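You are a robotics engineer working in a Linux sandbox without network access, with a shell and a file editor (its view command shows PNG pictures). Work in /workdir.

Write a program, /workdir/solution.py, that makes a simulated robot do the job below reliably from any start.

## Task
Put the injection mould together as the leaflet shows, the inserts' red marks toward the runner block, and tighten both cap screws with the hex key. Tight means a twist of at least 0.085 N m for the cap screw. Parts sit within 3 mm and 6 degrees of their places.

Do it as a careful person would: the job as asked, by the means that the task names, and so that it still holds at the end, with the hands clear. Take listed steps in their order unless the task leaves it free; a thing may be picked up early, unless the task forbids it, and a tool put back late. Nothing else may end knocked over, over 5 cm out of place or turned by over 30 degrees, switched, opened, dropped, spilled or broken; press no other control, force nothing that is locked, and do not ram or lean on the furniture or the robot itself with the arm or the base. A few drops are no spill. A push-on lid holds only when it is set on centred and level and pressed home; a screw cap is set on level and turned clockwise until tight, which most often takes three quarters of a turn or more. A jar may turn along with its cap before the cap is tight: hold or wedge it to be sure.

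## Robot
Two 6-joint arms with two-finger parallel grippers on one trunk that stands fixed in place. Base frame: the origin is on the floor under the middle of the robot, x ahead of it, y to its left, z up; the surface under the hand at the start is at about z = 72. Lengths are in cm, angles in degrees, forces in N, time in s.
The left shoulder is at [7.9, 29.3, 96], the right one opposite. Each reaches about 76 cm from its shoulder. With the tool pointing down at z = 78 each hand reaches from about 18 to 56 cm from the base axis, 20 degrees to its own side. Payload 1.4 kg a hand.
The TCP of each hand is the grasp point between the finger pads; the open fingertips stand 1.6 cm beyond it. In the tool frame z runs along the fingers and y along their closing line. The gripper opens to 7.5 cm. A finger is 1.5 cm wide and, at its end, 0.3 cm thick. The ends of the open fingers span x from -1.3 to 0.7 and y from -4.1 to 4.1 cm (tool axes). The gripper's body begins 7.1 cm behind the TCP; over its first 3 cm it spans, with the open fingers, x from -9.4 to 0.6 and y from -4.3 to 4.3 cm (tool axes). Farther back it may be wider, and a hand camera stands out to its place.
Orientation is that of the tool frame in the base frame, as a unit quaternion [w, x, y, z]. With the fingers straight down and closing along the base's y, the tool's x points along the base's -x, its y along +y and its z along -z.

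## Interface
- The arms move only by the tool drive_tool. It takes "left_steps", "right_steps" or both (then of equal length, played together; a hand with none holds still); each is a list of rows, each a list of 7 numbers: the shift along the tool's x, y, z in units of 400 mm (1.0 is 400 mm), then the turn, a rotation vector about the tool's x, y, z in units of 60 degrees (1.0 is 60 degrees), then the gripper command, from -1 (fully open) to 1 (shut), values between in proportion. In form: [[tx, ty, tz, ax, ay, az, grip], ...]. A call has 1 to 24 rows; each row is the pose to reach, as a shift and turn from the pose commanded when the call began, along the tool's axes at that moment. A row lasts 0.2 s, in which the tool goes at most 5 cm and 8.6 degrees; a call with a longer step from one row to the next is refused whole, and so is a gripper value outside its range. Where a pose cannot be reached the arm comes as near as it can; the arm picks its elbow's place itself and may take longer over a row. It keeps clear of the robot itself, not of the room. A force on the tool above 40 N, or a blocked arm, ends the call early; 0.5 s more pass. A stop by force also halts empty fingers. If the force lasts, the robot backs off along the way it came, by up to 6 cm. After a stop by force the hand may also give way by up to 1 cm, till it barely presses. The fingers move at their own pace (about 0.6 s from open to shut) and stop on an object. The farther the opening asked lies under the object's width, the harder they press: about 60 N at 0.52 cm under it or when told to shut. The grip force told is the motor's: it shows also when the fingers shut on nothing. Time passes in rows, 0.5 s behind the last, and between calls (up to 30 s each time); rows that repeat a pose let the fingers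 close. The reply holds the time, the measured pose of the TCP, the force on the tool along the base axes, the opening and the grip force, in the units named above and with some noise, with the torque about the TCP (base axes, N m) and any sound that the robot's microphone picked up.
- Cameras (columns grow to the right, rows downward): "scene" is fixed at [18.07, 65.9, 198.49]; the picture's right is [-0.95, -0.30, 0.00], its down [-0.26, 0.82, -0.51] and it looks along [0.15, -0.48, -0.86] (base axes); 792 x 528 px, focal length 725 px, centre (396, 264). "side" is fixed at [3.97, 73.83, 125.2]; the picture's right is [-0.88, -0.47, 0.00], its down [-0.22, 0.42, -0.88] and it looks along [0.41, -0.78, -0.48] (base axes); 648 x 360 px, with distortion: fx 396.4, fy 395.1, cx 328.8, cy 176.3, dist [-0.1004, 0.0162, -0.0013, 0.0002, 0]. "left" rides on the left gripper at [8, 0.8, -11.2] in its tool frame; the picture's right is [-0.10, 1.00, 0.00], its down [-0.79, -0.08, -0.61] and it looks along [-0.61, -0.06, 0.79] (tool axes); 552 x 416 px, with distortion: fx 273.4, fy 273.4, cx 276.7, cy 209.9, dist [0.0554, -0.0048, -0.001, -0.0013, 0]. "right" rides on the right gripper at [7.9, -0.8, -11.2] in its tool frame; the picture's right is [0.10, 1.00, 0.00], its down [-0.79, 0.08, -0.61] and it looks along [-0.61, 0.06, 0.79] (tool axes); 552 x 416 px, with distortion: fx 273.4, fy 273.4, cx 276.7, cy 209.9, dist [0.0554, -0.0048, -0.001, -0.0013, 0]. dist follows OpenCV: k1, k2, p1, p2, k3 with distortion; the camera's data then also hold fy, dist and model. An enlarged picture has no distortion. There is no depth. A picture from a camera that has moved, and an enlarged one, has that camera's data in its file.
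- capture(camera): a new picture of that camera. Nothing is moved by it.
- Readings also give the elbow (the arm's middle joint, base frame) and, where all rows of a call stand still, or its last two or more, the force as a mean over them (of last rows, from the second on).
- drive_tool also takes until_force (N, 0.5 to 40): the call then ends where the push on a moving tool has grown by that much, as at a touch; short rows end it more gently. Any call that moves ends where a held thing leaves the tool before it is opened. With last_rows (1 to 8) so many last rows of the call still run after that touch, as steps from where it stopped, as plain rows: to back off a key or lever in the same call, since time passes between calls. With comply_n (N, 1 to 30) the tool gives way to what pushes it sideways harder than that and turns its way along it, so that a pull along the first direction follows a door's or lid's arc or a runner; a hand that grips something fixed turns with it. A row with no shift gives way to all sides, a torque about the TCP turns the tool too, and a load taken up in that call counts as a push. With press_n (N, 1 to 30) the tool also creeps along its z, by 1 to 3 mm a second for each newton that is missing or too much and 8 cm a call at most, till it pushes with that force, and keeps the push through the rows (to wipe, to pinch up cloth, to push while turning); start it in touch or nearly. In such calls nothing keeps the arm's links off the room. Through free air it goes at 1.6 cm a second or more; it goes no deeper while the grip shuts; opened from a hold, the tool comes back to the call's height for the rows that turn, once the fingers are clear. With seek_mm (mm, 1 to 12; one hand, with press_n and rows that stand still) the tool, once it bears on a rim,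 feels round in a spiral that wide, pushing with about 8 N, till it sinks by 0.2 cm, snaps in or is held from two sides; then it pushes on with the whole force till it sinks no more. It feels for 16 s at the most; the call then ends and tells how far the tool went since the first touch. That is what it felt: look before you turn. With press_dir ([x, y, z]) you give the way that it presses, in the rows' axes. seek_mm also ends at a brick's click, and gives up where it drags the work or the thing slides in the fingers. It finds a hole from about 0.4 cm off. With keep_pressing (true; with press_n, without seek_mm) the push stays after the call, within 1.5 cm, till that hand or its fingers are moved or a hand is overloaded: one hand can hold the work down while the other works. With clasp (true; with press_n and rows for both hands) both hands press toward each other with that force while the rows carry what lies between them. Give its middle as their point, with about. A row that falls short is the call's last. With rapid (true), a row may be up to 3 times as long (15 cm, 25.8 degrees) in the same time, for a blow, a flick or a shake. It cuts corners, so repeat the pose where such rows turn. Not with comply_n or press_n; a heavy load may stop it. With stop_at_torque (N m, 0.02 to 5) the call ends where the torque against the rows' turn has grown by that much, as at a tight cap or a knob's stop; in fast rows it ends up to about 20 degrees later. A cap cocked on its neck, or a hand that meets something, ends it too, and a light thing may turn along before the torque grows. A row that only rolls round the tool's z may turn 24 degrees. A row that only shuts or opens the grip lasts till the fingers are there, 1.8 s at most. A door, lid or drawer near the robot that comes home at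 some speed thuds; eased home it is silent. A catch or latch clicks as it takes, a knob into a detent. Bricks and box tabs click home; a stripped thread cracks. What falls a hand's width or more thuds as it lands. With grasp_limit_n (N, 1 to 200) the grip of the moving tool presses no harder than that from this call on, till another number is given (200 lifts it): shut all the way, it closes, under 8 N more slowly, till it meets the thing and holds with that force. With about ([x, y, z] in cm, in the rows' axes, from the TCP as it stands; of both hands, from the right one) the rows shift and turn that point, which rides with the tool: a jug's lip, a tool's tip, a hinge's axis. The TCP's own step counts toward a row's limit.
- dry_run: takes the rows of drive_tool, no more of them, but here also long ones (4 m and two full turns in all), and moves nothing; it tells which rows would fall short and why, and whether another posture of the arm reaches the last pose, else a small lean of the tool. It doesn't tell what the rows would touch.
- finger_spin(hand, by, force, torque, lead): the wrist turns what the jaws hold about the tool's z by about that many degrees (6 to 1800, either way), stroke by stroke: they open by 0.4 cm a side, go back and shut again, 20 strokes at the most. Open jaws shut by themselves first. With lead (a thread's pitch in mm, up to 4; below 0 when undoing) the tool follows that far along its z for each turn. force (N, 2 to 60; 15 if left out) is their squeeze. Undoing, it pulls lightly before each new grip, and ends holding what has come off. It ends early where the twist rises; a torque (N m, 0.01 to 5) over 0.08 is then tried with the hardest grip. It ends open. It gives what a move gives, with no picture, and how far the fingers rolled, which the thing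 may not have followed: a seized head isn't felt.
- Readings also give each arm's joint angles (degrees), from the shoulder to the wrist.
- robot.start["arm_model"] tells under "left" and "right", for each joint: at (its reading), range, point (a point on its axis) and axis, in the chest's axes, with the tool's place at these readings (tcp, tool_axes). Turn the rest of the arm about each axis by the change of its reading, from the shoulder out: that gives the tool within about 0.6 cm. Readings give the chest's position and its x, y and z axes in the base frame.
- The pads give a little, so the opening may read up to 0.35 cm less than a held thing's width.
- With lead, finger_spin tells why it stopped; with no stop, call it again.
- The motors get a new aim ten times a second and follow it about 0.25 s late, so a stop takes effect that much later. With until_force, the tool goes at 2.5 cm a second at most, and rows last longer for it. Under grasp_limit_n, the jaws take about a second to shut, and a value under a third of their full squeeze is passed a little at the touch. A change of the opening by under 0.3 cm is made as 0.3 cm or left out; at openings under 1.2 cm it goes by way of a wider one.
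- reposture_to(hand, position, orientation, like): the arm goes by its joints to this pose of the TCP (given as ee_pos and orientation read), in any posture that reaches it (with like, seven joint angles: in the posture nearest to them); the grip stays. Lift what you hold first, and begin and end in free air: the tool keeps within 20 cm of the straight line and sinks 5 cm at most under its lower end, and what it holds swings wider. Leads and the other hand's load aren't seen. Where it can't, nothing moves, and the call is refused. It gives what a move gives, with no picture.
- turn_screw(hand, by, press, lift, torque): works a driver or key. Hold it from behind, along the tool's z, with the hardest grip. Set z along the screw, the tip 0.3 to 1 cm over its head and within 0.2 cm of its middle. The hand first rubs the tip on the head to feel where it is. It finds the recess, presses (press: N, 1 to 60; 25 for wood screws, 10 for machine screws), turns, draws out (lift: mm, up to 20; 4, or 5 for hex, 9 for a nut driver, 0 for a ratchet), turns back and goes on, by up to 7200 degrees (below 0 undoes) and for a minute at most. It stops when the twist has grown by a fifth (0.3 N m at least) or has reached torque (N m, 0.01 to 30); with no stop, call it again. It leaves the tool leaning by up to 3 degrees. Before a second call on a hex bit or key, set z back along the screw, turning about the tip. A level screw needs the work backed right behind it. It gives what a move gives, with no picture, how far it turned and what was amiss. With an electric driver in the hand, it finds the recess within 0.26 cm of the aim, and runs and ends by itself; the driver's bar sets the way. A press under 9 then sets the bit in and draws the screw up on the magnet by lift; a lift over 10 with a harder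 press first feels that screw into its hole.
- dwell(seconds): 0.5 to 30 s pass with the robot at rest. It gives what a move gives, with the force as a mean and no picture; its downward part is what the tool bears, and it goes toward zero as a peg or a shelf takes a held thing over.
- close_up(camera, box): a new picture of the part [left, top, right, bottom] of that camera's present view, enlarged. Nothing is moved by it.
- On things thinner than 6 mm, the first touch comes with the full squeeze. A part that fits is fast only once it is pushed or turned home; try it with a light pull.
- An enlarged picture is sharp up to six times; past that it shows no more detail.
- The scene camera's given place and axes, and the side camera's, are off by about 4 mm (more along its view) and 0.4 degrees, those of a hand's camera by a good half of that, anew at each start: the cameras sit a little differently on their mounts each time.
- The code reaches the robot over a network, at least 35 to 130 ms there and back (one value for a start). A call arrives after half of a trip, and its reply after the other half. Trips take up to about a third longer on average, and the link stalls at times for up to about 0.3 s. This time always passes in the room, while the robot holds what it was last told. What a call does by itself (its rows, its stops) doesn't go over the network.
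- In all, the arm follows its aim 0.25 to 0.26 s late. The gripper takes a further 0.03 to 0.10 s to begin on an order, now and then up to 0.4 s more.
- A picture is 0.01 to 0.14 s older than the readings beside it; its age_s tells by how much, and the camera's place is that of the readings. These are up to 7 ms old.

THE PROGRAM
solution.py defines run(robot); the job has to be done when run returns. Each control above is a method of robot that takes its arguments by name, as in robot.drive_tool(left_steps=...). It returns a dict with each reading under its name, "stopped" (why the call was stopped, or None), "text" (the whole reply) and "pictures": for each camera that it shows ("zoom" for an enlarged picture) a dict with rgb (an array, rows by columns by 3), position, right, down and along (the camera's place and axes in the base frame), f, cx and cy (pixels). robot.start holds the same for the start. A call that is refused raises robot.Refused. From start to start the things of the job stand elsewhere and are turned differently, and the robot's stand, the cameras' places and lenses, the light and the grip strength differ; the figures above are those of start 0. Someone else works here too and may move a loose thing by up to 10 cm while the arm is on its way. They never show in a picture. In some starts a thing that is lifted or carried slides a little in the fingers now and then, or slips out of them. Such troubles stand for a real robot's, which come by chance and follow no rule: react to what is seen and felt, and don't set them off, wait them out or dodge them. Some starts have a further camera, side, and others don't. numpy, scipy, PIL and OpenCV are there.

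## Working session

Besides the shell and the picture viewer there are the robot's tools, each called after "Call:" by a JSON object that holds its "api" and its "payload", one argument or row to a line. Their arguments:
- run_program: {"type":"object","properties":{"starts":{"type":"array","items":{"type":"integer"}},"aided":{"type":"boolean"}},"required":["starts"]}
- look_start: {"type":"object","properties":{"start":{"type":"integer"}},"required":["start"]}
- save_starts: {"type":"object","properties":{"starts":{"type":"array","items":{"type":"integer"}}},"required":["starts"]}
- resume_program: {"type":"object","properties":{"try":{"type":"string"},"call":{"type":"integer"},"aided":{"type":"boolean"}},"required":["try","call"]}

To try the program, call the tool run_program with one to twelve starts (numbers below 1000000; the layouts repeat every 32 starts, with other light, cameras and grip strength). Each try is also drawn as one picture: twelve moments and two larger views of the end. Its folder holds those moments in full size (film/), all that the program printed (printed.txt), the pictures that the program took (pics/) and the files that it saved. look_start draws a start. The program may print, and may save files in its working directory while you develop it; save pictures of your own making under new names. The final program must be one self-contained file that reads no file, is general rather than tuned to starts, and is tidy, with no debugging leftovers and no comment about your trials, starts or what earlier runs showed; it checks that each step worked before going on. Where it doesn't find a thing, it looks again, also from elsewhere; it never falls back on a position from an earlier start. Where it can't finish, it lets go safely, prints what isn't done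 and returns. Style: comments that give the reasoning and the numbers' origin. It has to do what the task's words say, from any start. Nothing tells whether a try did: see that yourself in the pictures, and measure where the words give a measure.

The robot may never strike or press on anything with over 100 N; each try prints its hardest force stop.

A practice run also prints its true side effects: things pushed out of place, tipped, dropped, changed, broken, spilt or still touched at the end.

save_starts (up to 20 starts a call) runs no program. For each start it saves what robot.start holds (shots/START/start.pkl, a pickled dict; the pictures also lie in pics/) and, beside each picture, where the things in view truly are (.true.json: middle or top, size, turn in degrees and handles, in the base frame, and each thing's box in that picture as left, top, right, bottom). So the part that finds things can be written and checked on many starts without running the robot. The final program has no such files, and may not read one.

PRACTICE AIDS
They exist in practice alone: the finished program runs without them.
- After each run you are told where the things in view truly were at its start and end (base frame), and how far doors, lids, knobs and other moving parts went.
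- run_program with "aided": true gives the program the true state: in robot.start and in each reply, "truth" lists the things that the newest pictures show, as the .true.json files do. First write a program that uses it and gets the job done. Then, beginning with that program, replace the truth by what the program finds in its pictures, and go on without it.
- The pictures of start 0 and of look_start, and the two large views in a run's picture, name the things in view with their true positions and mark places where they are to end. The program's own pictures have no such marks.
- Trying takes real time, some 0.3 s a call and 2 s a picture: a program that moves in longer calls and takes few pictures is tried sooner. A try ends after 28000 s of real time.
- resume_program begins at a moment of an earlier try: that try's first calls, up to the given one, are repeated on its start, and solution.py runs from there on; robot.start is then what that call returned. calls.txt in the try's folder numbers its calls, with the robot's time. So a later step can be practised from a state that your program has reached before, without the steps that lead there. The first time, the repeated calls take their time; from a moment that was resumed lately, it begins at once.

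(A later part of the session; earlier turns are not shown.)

```bash
cd /workdir && cat src/30_vision.py
```

```text
# ---------------------------------------------------------------- fitting shapes to a picture

class View:
    """A picture with its lens and the camera's pose T (x right, y down, z along the view)."""

    def __init__(self, picture, T=None):
        self.rgb = np.ascontiguousarray(picture["rgb"])
        self.height, self.width = self.rgb.shape[:2]
        self.f = np.array([picture["f"], picture.get("fy", picture["f"])], float)
        self.centre = np.array([picture["cx"], picture["cy"]], float) - 0.5   # to pixel indices
        self.dist = np.array(picture.get("dist", [0] * 5), float)
        self.T = given_pose(picture) if T is None else T
        self.smooth = cv2.GaussianBlur(self.rgb.astype(np.float32), (0, 0), 0.7)
        grey = self.rgb[::2].mean(2, dtype=np.float32)
        self.grain = 0.3 + 0.6 * float(np.median(np.abs(grey[:, 2:] - grey[:, :-2])))
        self.hiders = []       # bodies that ride with the camera, posed in its axes

    def pixels(self, local):
        x, y = (local[:, :2] / np.maximum(local[:, 2:], 0.5)).T
        k1, k2, p1, p2, _ = self.dist
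        r2 = x * x + y * y
        gain = 1 + np.minimum(r2, 3) * (k1 + k2 * np.minimum(r2, 3))
        return np.c_[x * gain + 2 * p1 * x * y + p2 * (r2 + 2 * x * x),
                     y * gain + p1 * (r2 + 2 * y * y) + 2 * p2 * x * y] * self.f + self.centre

    def project(self, points):
        return self.pixels(at(inv(self.T), np.atleast_2d(points)))

    def inside(self, uv, border=0):
        return ((uv > border) & (uv < np.array([self.width, self.height]) - 1 - border)).all(-1)

    def rays(self, uv):
        K = np.array([[self.f[0], 0, self.centre[0]], [0, self.f[1], self.centre[1]], [0, 0, 1]])
        flat = cv2.undistortPoints(np.asarray(uv, float).reshape(-1, 1, 2), K, self.dist).reshape(-1, 2)
        return unit(np.c_[flat, np.ones(len(flat))] @ self.T[:3, :3].T)

    def on_level(self, uv, z):
        """Where the rays through these pixels meet the level z."""
        rays = self.rays(uv)
        return self.T[:3, 3] + rays * ((z - self.T[2, 3]) / np.minimum(rays[:, 2], -0.02))[:, None]

    def scale(self, point):
        """Pixels per cm at a point."""
        return self.f[0] / max(at(inv(self.T), point)[2], 1.0)

    def hidden(self, points, bodies, own=None):
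        """Which points are hidden behind bodies, or behind what rides with the camera."""
        hidden = np.zeros(len(points), bool)
        placed = [(b, b.T) for b in bodies] + [(b, self.T @ b.T) for b in self.hiders]
        rays = unit(points - self.T[:3, 3])
        for body, T in placed:
            margin = -0.025 if body is own else body.margin
            back = inv(T)
            for solid in body.shape.solids:
                centre = at(T, solid.centre) - self.T[:3, 3]
                near = ~hidden & (centre @ centre - (rays @ centre) ** 2 < (solid.radius + abs(margin)) ** 2)
                if near.any():
                    hidden[near] = solid.hides(at(back, points[near]), at(back, self.T[:3, 3]), margin)
        return hidden

    def sample(self, uv, image=None):
        uv = uv.astype(np.float32)
        return cv2.remap(self.smooth if image is None else image, uv[..., 0], uv[..., 1],
                         cv2.INTER_LINEAR, borderMode=cv2.BORDER_REPLICATE)


def given_pose(picture):
    axes = np.array([picture["right"], picture["down"], picture["along"]], float).T
    u, _, vt = np.linalg.svd(axes)
    return pose(u @ vt, picture["position"])


class Outline:
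    """The edge points of one body that a view shows, some four pixels apart."""

    def __init__(self, view, body, others, most=450):
        self.view, self.body, self.swell = view, body, 0.0
        self.edges = body.shape.seen_from(at(inv(body.T), view.T[:3, 3]))
        self.locate()
        keep = view.inside(self.uv, 3) & (self.local[:, 2] > 1)
        self.spacing = spacing = max(4.0, self.length[keep].sum() / (1.5 * most))
        travelled = np.floor(np.cumsum(np.where(keep, np.minimum(self.length, spacing), 0)) / spacing)
        keep &= np.diff(travelled, prepend=-1) > 0
        self.edges = self.edges[keep]
        if len(self.edges):
            self.edges = self.edges[~view.hidden(at(body.T, self.edges[:, :3]), [body] + others, body)]
        self.locate()
        if len(self.edges) and body.shape.black:
            behind = view.T[:3, 3] + 100 * view.rays(self.uv + self.normal * (1 + 0.03 * view.scale(body.T[:3, 3])))
            self.edges = self.edges[~view.hidden(behind, [body], body)]
            self.locate()

    def locate(self):
        view, E = self.view, self.edges
        self.T = inv(view.T) @ self.body.T
        self.local = at(self.T, E[:, :3])
        self.uv = view.pixels(self.local)
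        along = (view.pixels(self.local + 0.01 * E[:, 3:6] @ self.T[:3, :3].T) - self.uv) * 100
        out = view.pixels(self.local + 0.01 * E[:, 6:9] @ self.T[:3, :3].T) - self.uv
        self.length = np.linalg.norm(along, axis=1) * E[:, 10]
        self.along = unit(along)
        self.normal = np.c_[self.along[:, 1], -self.along[:, 0]]
        self.normal *= np.where((self.normal * out).sum(1) < 0, -1, 1)[:, None]
        self.origin, self.direction = self.uv, self.normal

    def search(self, reach):
        """Finds the picture's edges across each point, to a fraction of a pixel."""
        self.locate()
        steps = np.arange(-reach - 2, reach + 3)
        grid = self.uv[:, None] + steps[:, None] * self.normal[:, None]
        profile = sum(self.view.sample(grid + k * self.along[:, None]) for k in (-1.3, 0, 1.3)) / 3
        slope = (profile[:, 2:] - profile[:, :-2]) / 2
        size = np.sqrt((slope ** 2).mean(2))
        left, mid, right = size[:, :-2], size[:, 1:-1], size[:, 2:]
        self.offsets = steps[2:-2] + 0.5 * (left - right) / np.minimum(left - 2 * mid + right, -1e-6)
        # Shadows and reflections change slowly; a true edge stands out of the grain
        # and is a few per cent of the brightness at least.
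        floor = 0.8 * self.view.grain + 0.012 * profile[:, 2:-2].mean(2)
        self.strength = np.where((mid >= left) & (mid > right), np.clip(1 - floor / (mid + 1e-6), 0, 1), 0)
        self.strength *= np.where(slope[:, 1:-1, 1] * self.edges[:, 9:10] < -0.6 * mid, 0.1, 1)

    def residuals(self, width):
        """Distance (pixels) of each point to its likeliest edge, and the trust in it."""
        self.T = inv(self.view.T) @ self.body.T
        self.local = at(self.T, self.edges[:, :3])
        moved = ((self.view.pixels(self.local) - self.origin) * self.direction).sum(1)
        gaps = self.offsets - moved[:, None] - self.swell
        trust = self.strength / (1 + (gaps / width) ** 2) ** 2
        best = (np.arange(len(gaps)), trust.argmax(1))
        return gaps[best], trust[best]

    def judge(self):
        """Marks the points that lie on an edge. A polished thing that stands shows none against
        the green mat, except at its top; those points are left out."""
        gaps, trust = self.residuals(3.0)
        good = (np.abs(gaps) < 1.3) & (trust > 0.25)
        red, green, blue = self.view.sample((self.uv + 3 * self.normal)[None])[0].T
        heights = at(self.body.T, self.edges[:, :3])[:, 2]
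        keep = good | (heights > heights.max() - 1.3) | (green < 0.54 * (red + blue)) | (not self.body.shape.polished)
        self.edges, self.good = self.edges[keep], good[keep]
        self.locate()

    def slopes(self):
        """How a twist of the camera, and one of the body, moves each point across its edge."""
        x, y, z = self.local.T
        nx, ny = (self.direction * self.view.f).T
        g = np.c_[nx / z, ny / z, -(nx * x + ny * y) / z ** 2]
        own = g @ self.T[:3, :3]
        return -np.c_[g, np.cross(self.local, g) * RAD], np.c_[own, np.cross(self.edges[:, :3], own) * RAD]


def edge_response(view, level):
    """The picture's slopes at 1 / level of its size, each cut to a length of about one."""
    small = cv2.resize(view.smooth, None, fx=1 / level, fy=1 / level, interpolation=cv2.INTER_AREA)
    small = cv2.GaussianBlur(np.log(small + 25), (0, 0), 0.8)
    gx, gy = (cv2.Sobel(small, cv2.CV_32F, *d, scale=1 / 8) for d in ((1, 0), (0, 1)))
    channel = (gx * gx + gy * gy).argmax(2)[..., None]
    g = np.dstack([np.take_along_axis(d, channel, 2) for d in (gx, gy)])
    return g / (np.linalg.norm(g, axis=2, keepdims=True) + 0.03)


def best_shift(view, outlines, reach, response=None):
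    """The shift in the picture, up to reach pixels, that lays the outlines best on
    its edges, and the mean response there."""
    level = int(np.clip(round(reach / 12), 1, 4))
    response = edge_response(view, level) if response is None else response
    every = max(1, sum(len(o.uv) for o in outlines) // 250)
    uv, normal, shade = (np.concatenate(v)[::every] for v in zip(*[(o.uv, o.normal, o.edges[:, 9]) for o in outlines]))
    if len(uv) < 6:
        return np.zeros(2), 0.0
    n = int(reach / level) + 1
    padded = np.pad(response, ((n + 1, n + 1), (n + 1, n + 1), (0, 0)))
    total = np.zeros((2 * n + 1, 2 * n + 1), np.float32)
    for (u, v), direction, sign in zip(np.round((uv + 0.5) / level + 0.5).astype(int), normal.astype(np.float32), shade):
        across = padded[v:v + 2 * n + 1, u:u + 2 * n + 1] @ direction
        total += (np.abs(across) if sign == 0 else np.maximum(across * sign, 0)) ** 2
    grid = np.arange(-n, n + 1)
    v, u = np.unravel_index((total * (1 - 0.12 * np.add.outer(grid ** 2, grid ** 2) / n ** 2)).argmax(), total.shape)
    return np.array([u - n, v - n], float) * level, float(total[v, u]) / len(uv)


def fit(views, bodies, mover, expected, tie, others=(), reach=8):
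    """Moves the mover (the one view, or the one body) till the bodies' edges lie on the pictures'.
    Tie is the inverse covariance of its expected pose; others only hide things. Returns what
    the pictures alone say of that pose, as an inverse covariance."""
    for distance in [d for d in (reach, reach // 2) if d > 4] + [4, 3]:
        if distance in (reach, 4):
            outlines = [Outline(v, b, [o for o in list(bodies) + list(others) if o is not b]) for v in views for b in bodies]
            outlines = [o for o in outlines if len(o.edges)]
        for outline in outlines:
            outline.search(distance)
        for width in np.geomspace(0.7 * distance, max(0.8, 0.25 * distance), 4):
            H, g = np.zeros((6, 6)), -tie @ twist(inv(expected) @ mover.T)
            for outline in outlines:
                gaps, trust = outline.residuals(width)
                J = outline.slopes()[0 if mover is outline.view else 1]
                # Neighbours along an edge err together: each counts as a pixel off.
                trust = trust / max(1.0, 0.5 * width) ** 2
                # Light and a shape's small errors move all its edges outward or inward alike. That is taken
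                # out, or a pin that looks 0.1 mm too thick would seem 2 mm too near.
                share = trust / (trust.sum() + (0.25 + 0.006 * outline.view.scale(outline.body.T[:3, 3])) ** -2)
                gaps = gaps + outline.swell
                outline.swell = share @ gaps
                trusted = (J - share @ J).T * trust
                H += trusted @ J
                g += trusted @ gaps
            mover.T = mover.T @ from_twist(np.linalg.solve(H + tie, g))
    for body in bodies:
        body.seen, body.match, body.length = 0, 0.0, 0.0
    for outline in outlines:
        outline.judge()
        outline.body.seen, outline.body.match = len(outline.good), float(outline.good.mean())
        outline.body.length = len(outline.good) * outline.spacing / outline.view.scale(outline.body.T[:3, 3])
    for view in views:
        view.outlines = [o for o in outlines if o.view is view]
    return H


def align(view, bodies, covariance, others, camera=False):
    """Fits the camera (with camera=True) to bodies of known place, or else the one body
    given, from a guess that is uncertain by this covariance. Returns the number of edge
    points that found their edge, their share, and what the picture tells of the camera."""
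    mover = view if camera else bodies[0]
    outlines = [Outline(view, b, [o for o in bodies + others if o is not b]) for b in bodies]
    outlines = [o for o in outlines if len(o.edges)]
    if sum(len(o.edges) for o in outlines) < 10:
        return 0, 0.0, None
    J = np.concatenate([o.slopes()[0 if camera else 1] for o in outlines])
    reach = 4 + 2.5 * np.sqrt(((J @ covariance) * J).sum(1).max())     # pixels, two and a half sigmas
    expected, tie = mover.T, np.linalg.inv(covariance)
    if reach > 10:
        gaps = np.concatenate([o.normal for o in outlines]) @ best_shift(view, outlines, min(reach, 140))[0]
        mover.T = expected @ from_twist(np.linalg.solve(J.T @ J / 20 + tie, J.T @ gaps / 20))
    information = fit([view], bodies, mover, expected, tie, others, int(min(reach, 14)))
    good = sum(b.seen * b.match for b in bodies)
    return good, good / max(1, sum(b.seen for b in bodies)), information
```

```bash
cd /workdir && cat src/40_arm.py src/45_room.py
```

```text
# ---------------------------------------------------------------- one arm

# The chain of robot.start["arm_model"] in closed form. Joints: 0 turns the shoulder,
# 1 and 2 lift upper arm and forearm, 3 and 4 pitch and yaw the wrist, 5 rolls the hand.
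UPPER_ARM, FOREARM, FOREARM_RISE, WRIST_DROP = 26.4, 24.5, 6.0, 7.4
TCP_FROM_WRIST = pose(DOWN, (-4.4, 0, -16.63))
JOINT_AXES = (2, 1, 1, 1, 0, 2)
LOWEST = np.array([-120, -60, 19, -86, -86, -116.0])    # the elbow is straight at 14
HIGHEST = np.array([120, 110, 170, 86, 86, 116.0])

# Measured joint by joint. Friction keeps a sliding joint so many degrees behind its aim, and
# more for each N m that it bears; a load that the motors don't know of bends it by SOFTNESS.
FRICTION, FRICTION_PER_LOAD = np.array([0.5, 0.63, 1.1, 1.5, 1.15, 1.05]), np.array([0, 0.15, 0, 0.34, 0.85, 0])
SOFTNESS = np.array([0.7, 0.7, 0.55, 4.4, 3.5, 5.7])
ARM_WEIGHTS = [(2, (8, 0, 4), 10), (3, (2, 0, -4), 4), (6, (-3, 0, -12), 9)]     # link, place on it, N
# A joint at rest is moved finely by a jerk of one row: it goes JERK_GAIN of what that exceeds JERK_FLOOR by.
JERK_FLOOR = np.array([[0.7, 3.0, 1.4, 1.8, 1.35, 1.3], [0.7, 2.2, 1.4, 1.55, 1.35, 1.3]])    # backward, forward
JERK_GAIN = np.array([0.3, 0.35, 0.5, 0.35, 0.3, 0.35])
ROW_UNITS = np.array([40, 40, 40, 60, 60, 60.0])
# What the arm's fitted errors leave unexplained (cm, degrees), and the way over which it changes.
LOCAL_ERROR, LOCAL_RANGE = np.array([0.12] * 3 + [0.25] * 3), 25.0


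def links(side, q):
    """The frames of the six links and of the tool, in the base frame."""
    offsets = [(6, 30 * side, 96), (2, 0, 0), (0, 0, UPPER_ARM), (FOREARM, 0, FOREARM_RISE), (0, 0, -WRIST_DROP), (0, 0, 0)]
    frames = [np.eye(4)]
    for axis, angle, offset in zip(JOINT_AXES, q - (0, 0, 90, 90, 0, 0), offsets):
        frames.append(frames[-1] @ pose(rot(angle * np.eye(3)[axis]), offset))
    return frames[1:] + [frames[-1] @ TCP_FROM_WRIST]


def joints_for(side, T):
    """The joint angles, elbow up, for tool poses in the base frame. Out of reach, the elbow is at its limit."""
    wrist = T @ inv(TCP_FROM_WRIST)
    R, (x, y, z) = wrist[..., :3, :3], np.moveaxis(wrist[..., :3, 3] - (6, 30 * side, 96), -1, 0)
    swivel = np.arctan2(y, x)
    c, s = np.cos(swivel)[..., None], np.sin(swivel)[..., None]
    ahead, across = c * R[..., 0, :] + s * R[..., 1, :], c * R[..., 1, :] - s * R[..., 0, :]
    pitch = np.arctan2(ahead[..., 2], R[..., 2, 2])
    x, z = np.hypot(x, y) - 2 + WRIST_DROP * np.sin(pitch), z + WRIST_DROP * np.cos(pitch)
    forearm = np.hypot(FOREARM, FOREARM_RISE)
    c = (x * x + z * z - UPPER_ARM ** 2 - forearm ** 2) / (2 * UPPER_ARM * forearm)
    straight = np.arctan2(FOREARM_RISE, FOREARM)
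    bend = np.clip(np.arccos(np.clip(c, -1, 1)), LOWEST[2] * RAD - straight, HIGHEST[2] * RAD - straight)
    lift = np.arctan2(x, z) - np.arctan2(forearm * np.sin(bend), UPPER_ARM + forearm * c)
    elbow = bend + straight
    return np.stack([swivel, lift, elbow, pitch + np.pi - lift - elbow, np.arcsin(np.clip(-across[..., 2], -1, 1)),
                     np.arctan2(across[..., 0], across[..., 1])], -1) / RAD


def leeway(q):
    """Degrees to the nearest joint's limit, below 0 where a pose is out of reach."""
    return np.minimum(q - LOWEST, HIGHEST - q).min(-1) - 0.01


def slopes(function, size):
    """How each of a function's arguments twists the pose that it returns."""
    back = inv(function(np.zeros(size)))
    return np.array([twist(back @ function(step)) / 0.01 for step in 0.01 * np.eye(size)]).T


class Arm:
    """Drives one arm, and keeps track of where its tool truly is in the station's frame.

    The motors' readings are some degrees off. A Kalman filter, fed by the hand's camera,
    holds the robot's place at the station, an offset for each joint, and a local remainder.
    """

    def __init__(self, robot, name):
        self.robot, self.name, self.side = robot, name, 1 if name == "left" else -1
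        self.parked = np.array([25.0 * self.side, -5, 115, 65, 0, 0])     # drawn in at its own side, 15 cm over the table
        self.read(robot.start)
        self.lens = robot.start["pictures"][name]
        self.mount = inv(self.flange(self.q)) @ given_pose(self.lens)
        self.base, self.offsets, self.local = np.eye(4), np.zeros(6), np.zeros(6)
        self.doubt = np.diag(np.r_[2, 2, 0.4, 0.6, 0.6, 1.5, 1, 1.5, 2, 3, 3, 3.5, LOCAL_ERROR] ** 2)
        self.seen_at, self.unrest = self.q, 0.0             # play and flex change at every move
        self.located = False
        self.aim, self.grip = None, -1.0
        self.floor = JERK_FLOOR.copy()                      # learnt in use
        self.held, self.held_width = None, 0.0
        self.grasp = self.gripped = None                    # the held part's pose in the tool's frame, now and at first

    # ---- where the arm is

    def read(self, reply):
        self.reply = reply
        angles, side = reply[self.name + "_joint angles"], self.side
        q = np.array([-side * angles[0], angles[1], angles[3], angles[4], side * (angles[5] - 90), side * angles[6]])
        # The angles come in tenths of a degree; the TCP's reading is finer.
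        T = self.flange(q)
        J = T[:3, :3] @ slopes(lambda d: self.flange(q + d), 6)[:3]
        gap = np.array(reply[self.name + "_ee_pos"]) - T[:3, 3]
        self.q = q + J.T @ np.linalg.solve(J @ J.T + 0.15 * np.eye(3), gap)
        self.opening = reply[self.name + "_opening"]

    def flange(self, q):
        """The tool's pose as the robot reckons it."""
        return links(self.side, q)[-1]

    def tool(self, q=None, change=np.zeros(18)):
        """The tool's true pose, now or at other readings."""
        q = self.q if q is None else q
        shoulder = shift(6, 30 * self.side, 96)
        base = self.base @ shoulder @ from_twist(change[:6]) @ inv(shoulder)
        return base @ self.flange(q + self.offsets + change[6:12]) @ from_twist(self.local + change[12:])

    def joints(self, T):
        """The readings at which the tool truly is at T (one pose or many)."""
        return joints_for(self.side, inv(self.base) @ T @ inv(from_twist(self.local))) - self.offsets

    def camera(self):
        return self.tool() @ self.mount

    def camera_doubt(self):
        """The covariance of the camera's pose, and how the filter's state moves that pose."""
        moved = twist(inv(self.flange(self.seen_at)) @ self.flange(self.q))
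        fade = np.exp(-(norm(moved[:3]) + 0.25 * norm(moved[3:])) / LOCAL_RANGE - self.unrest)
        self.seen_at, self.unrest = self.q, 0.01
        self.local = self.local * fade
        scale = np.r_[np.ones(12), np.full(6, fade)]
        self.doubt = self.doubt * np.outer(scale, scale)
        self.doubt[12:, 12:] += np.diag(LOCAL_ERROR ** 2) * (1 - fade ** 2)
        H = slopes(lambda change: self.tool(change=change) @ self.mount, 18)
        return H @ self.doubt @ H.T, H

    def correct(self, seen, information, covariance, H):
        """Takes in a camera pose that was fitted with this covariance as its tie."""
        gain = self.doubt @ H.T @ np.linalg.inv(covariance)
        change = gain @ twist(inv(self.camera()) @ seen)
        after = np.linalg.inv(np.linalg.inv(covariance) + information / 2)
        self.doubt = self.doubt - gain @ (covariance - after) @ gain.T
        shoulder = shift(6, 30 * self.side, 96)
        self.base = self.base @ shoulder @ from_twist(change[:6]) @ inv(shoulder)
        self.offsets, self.located = self.offsets + change[6:12], True
        self.local = twist(inv(self.base @ self.flange(self.q + self.offsets)) @ seen @ inv(self.mount))

    # ---- driving

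    def call(self, control, **arguments):
        try:
            return getattr(self.robot, control)(**arguments)
        except self.robot.Refused as refusal:
            raise Setback(f"the robot refused {control}: {refusal}") from None

    def relax(self):
        """Sets the aim to where the arm stands. Rows count from the aim, so it has to be known.
        Where that is refused, it is taken to be about there already, as it is after a stop."""
        T, self.aim, self.unrest = self.flange(self.q), self.q, self.unrest + 1
        x, y, z, w = Rotation.from_matrix(T[:3, :3]).as_quat().tolist()
        with suppress(Setback):
            self.read(self.call("reposture_to", hand=self.name, position=T[:3, 3].tolist(), orientation=[w, x, y, z],
                                like=self.reply[self.name + "_joint angles"]))

    def loads(self, q):
        """The torques (N m) that the arm's own weight, and what it holds, put on the joints."""
        frames = links(self.side, q + self.offsets)

        def torques(link, place, weight):
            point = at(frames[link], place)
            return np.array([-weight * np.cross(F[:3, axis], point - F[:3, 3])[2] / 100 * (joint <= link)
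                             for joint, (F, axis) in enumerate(zip(frames, JOINT_AXES))])
        held = torques(6, at(self.grasp, self.held.kind.middle), self.held.kind.weight) if self.held else 0
        return sum(torques(*w) for w in ARM_WEIGHTS), held

    def friction(self):
        return FRICTION + FRICTION_PER_LOAD * np.abs(sum(self.loads(self.q)))

    def sag(self, q):
        """How far the joints give: the motors carry all but a twentieth of the arm, and nothing of its load."""
        own, held = self.loads(q)
        return SOFTNESS * (own / 20 + held)

    def drive(self, aims, **options):
        """Plays joint aims, a row each, or more where a step is too long. False if it was stopped or fell short."""
        if self.aim is None:
            self.relax()
        limit = (3 if options.get("rapid") else 1) * np.array([4.7, 8.2])
        rows = [self.aim]
        self.unrest += 0.15 if options.get("rapid") else 0.6
        for aim in aims:
            aim = np.clip(aim - self.sag(aim), LOWEST - 1.5, HIGHEST + 1.5)
            step = twist(inv(self.flange(rows[-1])) @ self.flange(aim))
            parts = int(max(norm(step[:3]) / limit[0], norm(step[3:]) / limit[1])) + 1
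            rows += list(np.linspace(rows[-1], aim, parts + 1)[1:])
        for k in range(1, len(rows), 24):
            back = inv(self.flange(self.aim))
            steps = [[*(twist(back @ self.flange(q)) / ROW_UNITS).tolist(), self.grip] for q in rows[k:k + 24]]
            self.aim = None
            self.read(self.call("drive_tool", **{self.name + "_steps": steps}, **options))
            if not self.reply["stopped"] and "out of reach" not in self.reply["text"]:
                self.aim = rows[k:k + 24][-1]
            if self.held is not None and self.opening < self.held_width - 0.25:
                part, self.held = self.held, None
                part.T = self.tool() @ self.grasp
                raise Setback(f"the {part.kind.name} has slipped out of the fingers")
            if self.aim is None:
                return False
        return True

    def follow(self, path, **options):
        """Goes along a path of joint angles, each joint's aim ahead by its friction."""
        path = np.array([self.q] + list(path))
        way = np.sign(np.diff(path, axis=0)) * (np.abs(path - path[0]).max(0) > 0.1)
        aims = path[1:] + way * self.friction()
        return self.drive([*aims, aims[-1], path[-1]], **options)

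    def arrive(self, path, within):
        """Follows a path, and makes sure that the hand is no more than so many cm short of its end."""
        begin, end = self.tool()[:3, 3], self.tool(path[-1])[:3, 3]
        if not self.follow(path) and self.reply["stopped"]:
            raise Setback(f"the {self.name} arm was stopped: {self.reply['stopped']}")
        short = end - self.tool()[:3, 3]
        if short @ unit(end - begin) > within or norm(short) > 2.8:
            self.relax()
            raise Setback(f"the {self.name} arm is caught on something")

    def line(self, T, step):
        """Joint angles along the straight line to T, a step (cm) apart."""
        begin = self.tool()
        change = twist(inv(begin) @ T)
        n = int(max(norm(change[:3]), norm(change[3:]) / 4) / step) + 1
        poses = np.array([begin @ from_twist(change * k / n) for k in range(1, n + 1)])
        return np.clip(self.joints(poses), LOWEST, HIGHEST)

    def jerk(self, change):
        """Moves the joints by about so much, and learns from how far they went."""
        before, way = self.q, np.sign(change) * (np.abs(change) > 0.015)
        floor = ((change > 0).astype(int), range(6))
        wanted = np.minimum(np.abs(change), 0.5)
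        self.drive([before + way * (self.floor[floor] + wanted / JERK_GAIN), before + way * wanted], rapid=True)
        went = (self.q - before) * way
        short = (wanted - went) / JERK_GAIN + 0.15 * (went < 0.02)
        self.floor[floor] += 0.35 * np.clip(short, -0.7, 0.7) * np.abs(way)
        self.floor += 0.03 * (JERK_FLOOR - self.floor)

    def sweep(self, point):
        """How each joint moves a point of the tool (cm a degree), and turns the tool about the upright."""
        T = self.tool()
        J = slopes(lambda d: self.tool(self.q + d) @ shift(point), 6)
        return np.r_[T[:3, :3] @ J[:3], [T[2, :3] @ J[3:]]]

    def miss(self, T, point):
        """How far a point of the tool is from its place at T, and how far the tool is turned."""
        now = self.tool()
        return np.r_[at(T, point) - at(now, point), rotvec(T[:3, :3] @ now[:3, :3].T)[2]]

    def nudge(self, miss, sweep, within):
        """One jerk of the wrist against a miss (two ways and a turn), unless that is within the tolerance."""
        tolerance = np.array(within)[[0, 0, 1]]
        miss, J = miss / tolerance, sweep[:, 3:] / tolerance[:, None]
        if max(norm(miss[:2]), abs(miss[2])) < 1:
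            return False
        change = np.linalg.solve(J.T @ J + weights(2, 2, 2), J.T @ miss)
        self.jerk(np.r_[0, 0, 0, change * (np.abs(change) * np.linalg.norm(J, axis=0) > 0.35)])
        return True

    def set_grip(self, opening, **options):
        """The gripper may begin half a second late, so this waits till the fingers are there or stand still."""
        self.grip = float(np.clip(1 - opening / 3.75, -1, 1))
        self.drive([self.q], **options)
        for _ in range(3):
            before = self.opening
            if abs(before - opening) > 0.2:
                self.drive([self.q])
            if abs(self.opening - before) < 0.05:
                break

    # ---- looking

    def picture(self, points=None, border=1.0):
        """A picture of the hand's camera, enlarged round some points if they are given."""
        if points is None:
            picture = self.call("capture", camera=self.name)["pictures"][self.name]
        else:
            whole = View(self.lens, self.camera())
            uv, size = whole.project(points), np.array([whole.width, whole.height])
            extent = uv.max(0) - uv.min(0) + 2 * border * whole.scale(np.mean(points, 0))
            half = size / 2 * np.clip((extent / size).max(), 1 / 6, 1)
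            middle = np.clip((uv.max(0) + uv.min(0)) / 2, half, size - half)
            corners = np.r_[middle - half, middle + half].round().astype(int).tolist()
            picture = self.call("close_up", camera=self.name, box=corners)["pictures"]["zoom"]
        view = View(picture, self.camera())
        view.hiders = [Body(hand_shape(round(self.opening, 1)), inv(self.mount), margin=0.12)]
        return view
# ---------------------------------------------------------------- keeping clear

# What stands round the station, in its frame and a little enlarged: the trolley's tray
# that overhangs the table, the leaflet on its stand, and the wall.
FURNITURE = [box((7, 90), (50.5, 110), (33, 42)), box((10, 90), (58, 110), (-5, 42)),
             Solid([(x, y, z) for y in (-27, 25) for x, z in ((22.5, -1), (35.5, 27), (50, 27), (50, -1))]),
             box(span(90), (-90, -59.2), (-5, 90))]
# The beam that carries the arms, the mast on it and the shoulders, in the base frame.
TRUNK = ([box((-7, 16.6), span(43), (80, 86)), box((-7, 6), span(6), (86, 170))]
         + [box((0, 12.5), span(5.5, 30 * side), (86, 101)) for side in (1, -1)])
# Balls that cover the arm: the link, the place on it, and the radius.
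ARM_BALLS = ([(1, (0, 0, z), 4.5) for z in (19, 26.4)] + [(2, (x, 0, 6), 3.8) for x in (4, 9, 14, 19)]
             + [(3, (0, 0, 0), 4.2), (3, (6, 0, -WRIST_DROP), 3.8), (4, (0, 0, 0), 3.5), (5, (0, 0, -4), 3.3)])


@functools.lru_cache(None)
def hand_points(opening, side):
    """Points on the hand, each with the room that it needs: more far from the fingertips,
    since an error in the hand's lean shows there."""
    rim = np.array([(0.6, -6.1, 2.9), (0.6, -3.5, 1.75), (0.6, -1.13, 0.77), (0.6, 1.6, 0.3), (-0.5, 1.6, 0.3), (-1.4, 0.7, 0.45),
                    (-3.05, -1.7, 0.9), (-5.1, -3.5, 1.2), (-7, -4.5, 1.2), (-9.4, -5.1, 1.0)])
    rim = np.r_[rim, (rim[1:] + rim[:-1]) / 2]
    points = [(x, way * (opening / 2 + t), z) for x, z, thickness in rim for t in (0, thickness) for way in (-1, 1)]
    points += itertools.product((-9.4, -6, -2.5, 0.6), (-5, -2.5, 0, 2.5, 5), (-7,))
    points += itertools.product((-9.4, 0.6), (-5, 5), (-10,))
    points = np.array(points)
    room = 0.04 * np.linalg.norm(points - (0, 0, 1.6), axis=1)
    camera = [(8.3, 0.8 * side, -11.5, 1.9), (5, 0.5 * side, -11.5, 0.9)]
    return np.r_[np.c_[points, room], camera]


def arm_balls(arm, q):
    frames = links(arm.side, q + arm.offsets)
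    return np.array([[*at(arm.base, at(frames[link], place)), radius] for link, place, radius in ARM_BALLS])


class Surroundings:
    """All that one arm, with what it holds, has to keep clear of. Alone, it counts on the other arm's making way."""

    def __init__(self, bench, arm, ignore=None, alone=False):
        self.arm = arm
        other = bench.other(arm)
        parts = [p for p in bench.parts if p.T is not None and p is not ignore and p is not arm.held]
        self.ground = Crowd([(s, np.eye(4)) for s in bench.mat.shape.solids])
        self.things = Crowd([(s, b.T) for b in [bench.racks, bench.bolster] + parts for s in b.shape.solids]
                            + [(s, np.eye(4)) for s in FURNITURE] + [(s, arm.base) for s in TRUNK])
        self.small = np.concatenate([p.points() for p in parts] + [at(bench.racks.T, bench.racks.shape.edges[::12, :3])])
        q = other.parked if alone else other.q
        hand = at(other.tool(q), [(-4.4, 0, -7), (0, 0, -1), (8, 0, -11)])
        self.balls = np.r_[arm_balls(other, q), np.c_[hand, (7, 5, 3)]]

    def room(self, q, opening, load=True):
        """How far (cm) the arm at these readings is from the ground, and from all else."""
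        arm, opening = self.arm, round(opening, 1)
        T, hand = arm.tool(q), hand_points(opening, arm.side)
        balls = np.r_[np.c_[at(T, hand[:, :3]), hand[:, 3]], arm_balls(arm, q) + (0, 0, 0, 0.5)]
        if load and arm.held is not None:
            balls = np.r_[balls, np.pad(at(T @ arm.grasp, arm.held.kind.points), ((0, 0), (0, 1)))]
        centres, radii = balls[:, :3], balls[:, 3]
        near = at(inv(T), self.small[np.linalg.norm(self.small - T[:3, 3], axis=1) < 14])
        room = [(self.things.clearance(centres) - radii).min(),
                (np.linalg.norm(centres[::3, None] - self.balls[:, :3], axis=2) - radii[::3, None] - self.balls[:, 3]).min() - 3]
        room += [s.clearance(near).min() for s in hand_shape(opening).solids if len(near)]
        return (self.ground.clearance(centres) - radii).min(), min(room)

    def passable(self, a, b, margin=1.6):
        """Whether the straight way between two sets of joint angles is free. The margin covers the
        lag and play of a moving arm; where an end is tighter, the way may not be tighter still."""
        n = int(np.abs((b - a) * (1, 1, 0.8, 0.5, 0.4, 0.25)).sum() / 2) + 2
        way, begin = np.linspace(a, b, n + 1), min(*self.room(a, self.arm.opening), 0)
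        for k in sorted(range(1, n), key=lambda k: -(k & -k)):      # coarse to fine
            if min(self.room(way[k], self.arm.opening)) < min(margin, begin + 0.3 * k, 0.3 * (n - k)):
                return False
        return True

    def route(self, goal):
        """Joint angles to pass through on the way to the goal, or None."""
        arm = self.arm
        if self.passable(arm.q, goal):
            return [goal]
        ways = [[arm.joints(shift(0, 0, rise) @ arm.tool(q)) for q in (arm.q, goal)] for rise in (3, 6, 10, 15)]
        chance = np.random.default_rng(0)
        for size in np.linspace(0.3, 2, 150):
            # Drawing the upper arm back both lifts the hand and brings it in.
            change = size * chance.normal((0, -12, 3, 0, 0, 0), (6, 10, 10, 12, 6, 12))
            ways.append([arm.q + change, goal + change] if chance.random() < 0.6 else [(arm.q + goal) / 2 + 1.5 * change])
        for way in ways:
            way = [q for q in way if leeway(q) > 0 and min(self.room(q, arm.opening)) > 1.6]
            if way and all(self.passable(a, b) for a, b in zip([arm.q] + way, way + [goal])):
                return way + [goal]
        return None
```

```bash
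cd /workdir && cat src/47_plan.py src/50_bench.py
```

```text
# ---------------------------------------------------------------- which hand, which grasp, and where to change it

HOVER = 3.5        # the hand comes down and goes up over this height, straight
CARRY_COST = 6     # of one more picking up and setting down, against the costs below


# Where the hand can't come square to a part, it may come askew: the closing jaws turn the part, or the soft wrist gives.
SKEW_COST = 15
SKEWS = ([pose(rot(7 * way), 0.2 * Z) for way in circle(1.0, n=4)] + [turn(angle * Z) for angle in (-15, 15)])


class Move:
    """One carry: the part's pose at either end is turned so that the grasp fits it as it is.
    The hand takes the part as if that lay at `seems`."""

    def __init__(self, arm, grasp, begin, end, opening, last, seems=None):
        self.arm, self.grasp, self.begin, self.end, self.opening, self.last = arm, grasp, begin, end, opening, last
        self.approach = grasp.G if seems is None else inv(begin) @ seems @ grasp.G


def pose_costs(arm, T):
    """Favours an upright hand with level jaws, and joints well inside their ranges."""
    lean = np.arccos(np.clip(-T[..., 2, 2], -1, 1)) / RAD
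    sideways = np.arcsin(np.clip(T[..., 2, 1], -1, 1)) / RAD
    q = arm.joints(T)
    spare = np.minimum(leeway(q), leeway(arm.joints(shift(0, 0, HOVER) @ T)))
    cost = (lean / 35) ** 2 + (sideways / 14) ** 2 + 3 * np.clip(1 - spare / 14, 0, 1) ** 2 + 0.3 * (q[..., 5] / 90) ** 2
    cost += (np.maximum(52 - q[..., 2], 0) / 7) ** 2     # a nearly straight elbow swings far for a small step
    lowest = (T[..., 2, :] @ np.array([(-9.4, 0, -5.1, 1), (9.5, 0, -10, 1)]).T).min(-1) - 5 * np.abs(T[..., 2, 1])
    return np.where((spare > 2) & (lean < 62) & (np.abs(sideways) < 24) & (lowest > TABLE), cost, NEVER)


def hand_room(around, T, width):
    """The widest useful opening for taking or leaving a part at this tool pose, and the cost of
    being cramped or of having something in the camera's way."""
    heights = [around.arm.joints(shift(0, 0, rise) @ T) for rise in (0, HOVER / 2, HOVER)]
    best, shut = (NEVER, None), around.room(heights[0], width, load=False)
    sight = np.linspace([around.arm.tool(q) @ around.arm.mount[:, 3] for q in heights], T @ np.r_[PADS, 1], 24)
    blind = 8 * (around.things.clearance(sight[:-2, :, :3].reshape(-1, 3)).min() < 0.25)
    for spare, cost in ((1.8, blind), (1.2, blind + 0.5), (0.7, blind + 1.5)):
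        opening = min(width + spare, 7.5)
        ground, room = np.min([around.room(q, opening, load=False) for q in heights] + [shut], 0)
        if ground > -0.35 and room > 0.02:      # a fingertip that meets the table only makes the grip shallower
            best = min(best, (cost + 4 * max(0.0, 1 - room / 0.5) + 60 * max(0.0, -0.15 - ground), opening), key=lambda b: b[0])
            if room > 0.5 and ground > -0.15:
                break
    return best


def stopovers(bench, part, count=4):
    """Poses on the mat for laying a part down: clear of all else, and handy for the arms."""
    things = Crowd([(s, b.T) for b in [bench.racks, bench.bolster] + bench.lying_about(part) for s in b.shape.solids])
    grid = np.array([(x, y, 0.3) for x in np.arange(-13, 14) for y in np.arange(-39, 40)])
    edge = np.minimum(np.minimum(grid[:, 0] - MAT_X[0], MAT_X[1] - grid[:, 0]), MAT_Y[1] - np.abs(grid[:, 1]))
    room = np.minimum(things.clearance(grid), edge + 1) - min(part.kind.radius, 4)
    ahead = at(inv(bench.arms[0].base), grid)
    far = np.max([np.hypot(ahead[:, 0] - 6, ahead[:, 1] - 30 * side) for side in (1, -1)], 0)
    score = np.minimum(room, 4.5) - 0.25 * np.maximum(far - 46, 0) - 0.5 * np.maximum(29 - ahead[:, 0], 0)
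    score[room < 1] = -NEVER
    spots = []
    while len(spots) < count and score.max() > -NEVER:
        spots.append(grid[score.argmax()] * (1, 1, 0))
        score[np.linalg.norm(grid - spots[-1], axis=1) < 7] = -NEVER
    poses = [shift(spot) @ S @ rest for spot, rest in itertools.product(spots, part.kind.rests)
             for S in about_axis(1 if part.kind.round and abs(rest[2, 2]) > 0.9 else 12)]
    return [T for T in poses if things.clearance(at(T, part.kind.skin)).min() > 1]


def plan_moves(bench, part, goal, shunned=()):
    """The cheapest carries, four at most, that take the part to the goal; None if there are none.
    Reach is tested for all poses at once, room only for those that a plan would use."""
    kind = part.kind
    begins = [part.T] + [shift(part.middle()) @ skew @ shift(-part.middle()) @ part.T for skew in SKEWS]
    stops, end = begins + [goal] + stopovers(bench, part), len(begins)
    ways = list(itertools.product(bench.arms, kind.grasps))
    poses = np.array(stops)[:, None] @ kind.turns                    # stop, turn
    cost = np.stack([pose_costs(arm, poses @ grasp.G) + grasp.cost / 2 for arm, grasp in ways], 1)
    if kind is not KEY:
        cost[end] += np.array([grasp.mould for _, grasp in ways])[:, None]
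    cost[end, :, poses[end, :, 2, 2] * goal[2, 2] < 0] = NEVER
    cost[:end] += 3 * np.array([list(shunned).count(way) for way in ways])[:, None]
    cost[1:end] += SKEW_COST
    around = {arm: Surroundings(bench, arm, ignore=part, alone=True) for arm in bench.arms}
    openings = {}
    for _ in range(1500):
        best = cost.min(2)                                           # stop, way
        reached, came = np.where(np.arange(len(stops)) < end, 0, np.inf), {}
        for _ in range(4):
            leaving = reached[:, None] + best
            arriving = leaving.min(0) + best + CARRY_COST
            for stop in np.flatnonzero(arriving.min(1) < reached - 1e-6):
                way = arriving[stop].argmin()
                came[stop] = (leaving[:, way].argmin(), way)
            reached = np.minimum(reached, arriving.min(1))
        if reached[end] >= NEVER:
            return None
        chain, stop = [], end
        while stop >= end:
            before, way = came[stop]
            chain.insert(0, [(s, way, cost[s, way].argmin()) for s in (before, stop)])
            stop = before
        untested = [key for ends in chain for key in ends if key not in openings]
        if not untested:
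            return [Move(*ways[a[1]], poses[a[0] * (a[0] >= end), a[2]], poses[b[0], b[2]], (openings[a], openings[b]),
                         b[0] == end, poses[a[0], a[2]]) for a, b in chain]
        for key in untested:
            arm, grasp = ways[key[1]]
            cramped, openings[key] = hand_room(around[arm], poses[key[0], key[2]] @ grasp.G, grasp.width)
            cost[key] += cramped
    return None
# ---------------------------------------------------------------- the bench

PADS = np.array([0, 0, 1.1])       # where the fingers hold things, in the tool's frame
# How a held part may lie off the pose in which it was gripped, about the pads: it can't move along the closing line.
HELD_FAST, SLIPPED = spread(0.06, 0.03, 0.04, 0.5, 1.2, 0.6), spread(0.25, 0.04, 0.3, 1, 7, 1.5)


class Bench:
    def __init__(self, robot):
        self.robot = robot
        self.arms = [Arm(robot, "left"), Arm(robot, "right")]
        self.mat, self.racks, self.bolster = (Body(s(), np.eye(4)) for s in (mat_shape, racks_shape, bolster_shape))
        self.fixtures, self.mat.margin = [self.mat, self.racks, self.bolster], -0.15
        self.leaflet = Body(leaflet_shape(), np.eye(4))
        self.parts = [Part(kind) for kind in PARTS]
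        self.chance = np.random.default_rng(0)
        for arm in self.arms:       # a first guess, till the station has been found: in the middle of the arms' reach
            arm.base = shift(-44, 14, -72.8)

    def other(self, arm):
        return self.arms[arm is self.arms[0]]

    def lying_about(self, *but):
        held = [arm.held for arm in self.arms]
        return [p for p in self.parts if p.T is not None and p not in held and p not in but]

    # ---- moving

    def travel(self, arm, q):
        way = Surroundings(self, arm).route(q) if leeway(q) > 0 else None
        if way is None:
            raise Setback(f"no free way for the {arm.name} arm")
        path = [arm.q]
        for corner in way:
            # Rows of about 3 cm or 7 degrees; a rest at each corner keeps the lagging arm from cutting it.
            n = int(np.abs((corner - path[-1]) / (4, 4, 5, 6, 6, 7)).max()) + 1
            ease = np.linspace(0, 1, n + 3)[1:]
            path += list(path[-1] + np.outer(ease - 0.1 * np.sin(2 * np.pi * ease), corner - path[-1]))
        arm.arrive(path[1:], 2.5)

    def go(self, arm, T):
        self.park(self.other(arm))
        self.travel(arm, arm.joints(T))

    def park(self, arm):
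        if np.abs(arm.q - arm.parked).max() > 5:
            self.travel(arm, arm.parked)

    # ---- seeing

    def missing(self):
        return [p for p in self.parts if p.T is None]

    def measure_mount(self, arm):
        """The camera sits some millimetres off its given place; the fingertips show where."""
        arm.set_grip(3.2)
        fingers = Body(hand_shape(round(arm.opening, 2)), np.eye(4))
        view = arm.picture(at(arm.tool(), [(0.6, -2.4, 1.6), (0.6, 2.4, 1.6), (0.6, 0, -2.5)]), 0.6)
        view.T, view.hiders = arm.mount, []
        found = align(view, [fingers], spread(0.25, 0.25, 0.35, 0.2, 0.2, 0.2), [], camera=True)[1] > 0.7
        if found:
            arm.mount = view.T
        return found

    def look(self, arm, points=None, border=1.0):
        """Takes a picture, and sets the arm's pose right by what it shows of the station."""
        covariance, H = arm.camera_doubt()
        view = arm.picture(points, border)
        if arm.held is not None:
            view.hiders.append(Body(arm.held.shape, inv(arm.mount) @ arm.grasp, margin=0.15))
        # A scrap of the mat's edge in an enlarged picture would mislead more than it tells.
        marks = self.fixtures[points is not None:] + [p for p in self.lying_about() if p.fitted and not p.kind.round]
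        # The fit searches across the picture; at first the camera may also be rolled farther than it reaches.
        for roll in (0,) if arm.located else (0, -3, 3, -6, 6, -9, 9):
            view.T = arm.camera() @ turn(roll * Z)
            good, share, information = align(view, marks, covariance, self.lying_about(*marks), camera=True)
            view.located = good > 20 and share > 0.45 if arm.located else good > 100 and share > 0.65
            if view.located:
                break
        if view.located:
            arm.correct(view.T, information, covariance, H)
        view.T = arm.camera()
        return view

    def track(self, view, part, doubt):
        """Sets a part's pose right from a picture. False, and no change, if it isn't about there."""
        before = part.T
        good, share, information = align(view, [part], doubt, self.fixtures + self.lying_about(part))
        if good < 12 or share < 0.5:
            part.T = before
            return False
        part.doubt = np.linalg.inv(np.linalg.inv(doubt) + information / 2)
        return True

    def measure_grasp(self, arm, view):
        """Sets the held part's pose in the hand right. False if it isn't seen there any more."""
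        part, view.hiders = arm.held, view.hiders[:1]
        fits = []
        for doubt in (HELD_FAST, SLIPPED):
            part.T = arm.tool() @ arm.gripped
            if self.track(view, part, carried(doubt, inv(arm.gripped) @ shift(PADS))):
                fits.append((part.match - 0.12 * (doubt is SLIPPED), doubt is SLIPPED, part.T))
            if part.match > 0.75 or part.seen < 70:
                break
        if fits:
            _, slipped, part.T = max(fits, key=lambda f: f[0])
            arm.grasp = inv(arm.tool()) @ part.T
            if slipped:
                arm.gripped = arm.grasp
        part.T = arm.tool() @ arm.grasp
        return bool(fits) or part.shape.polished
```

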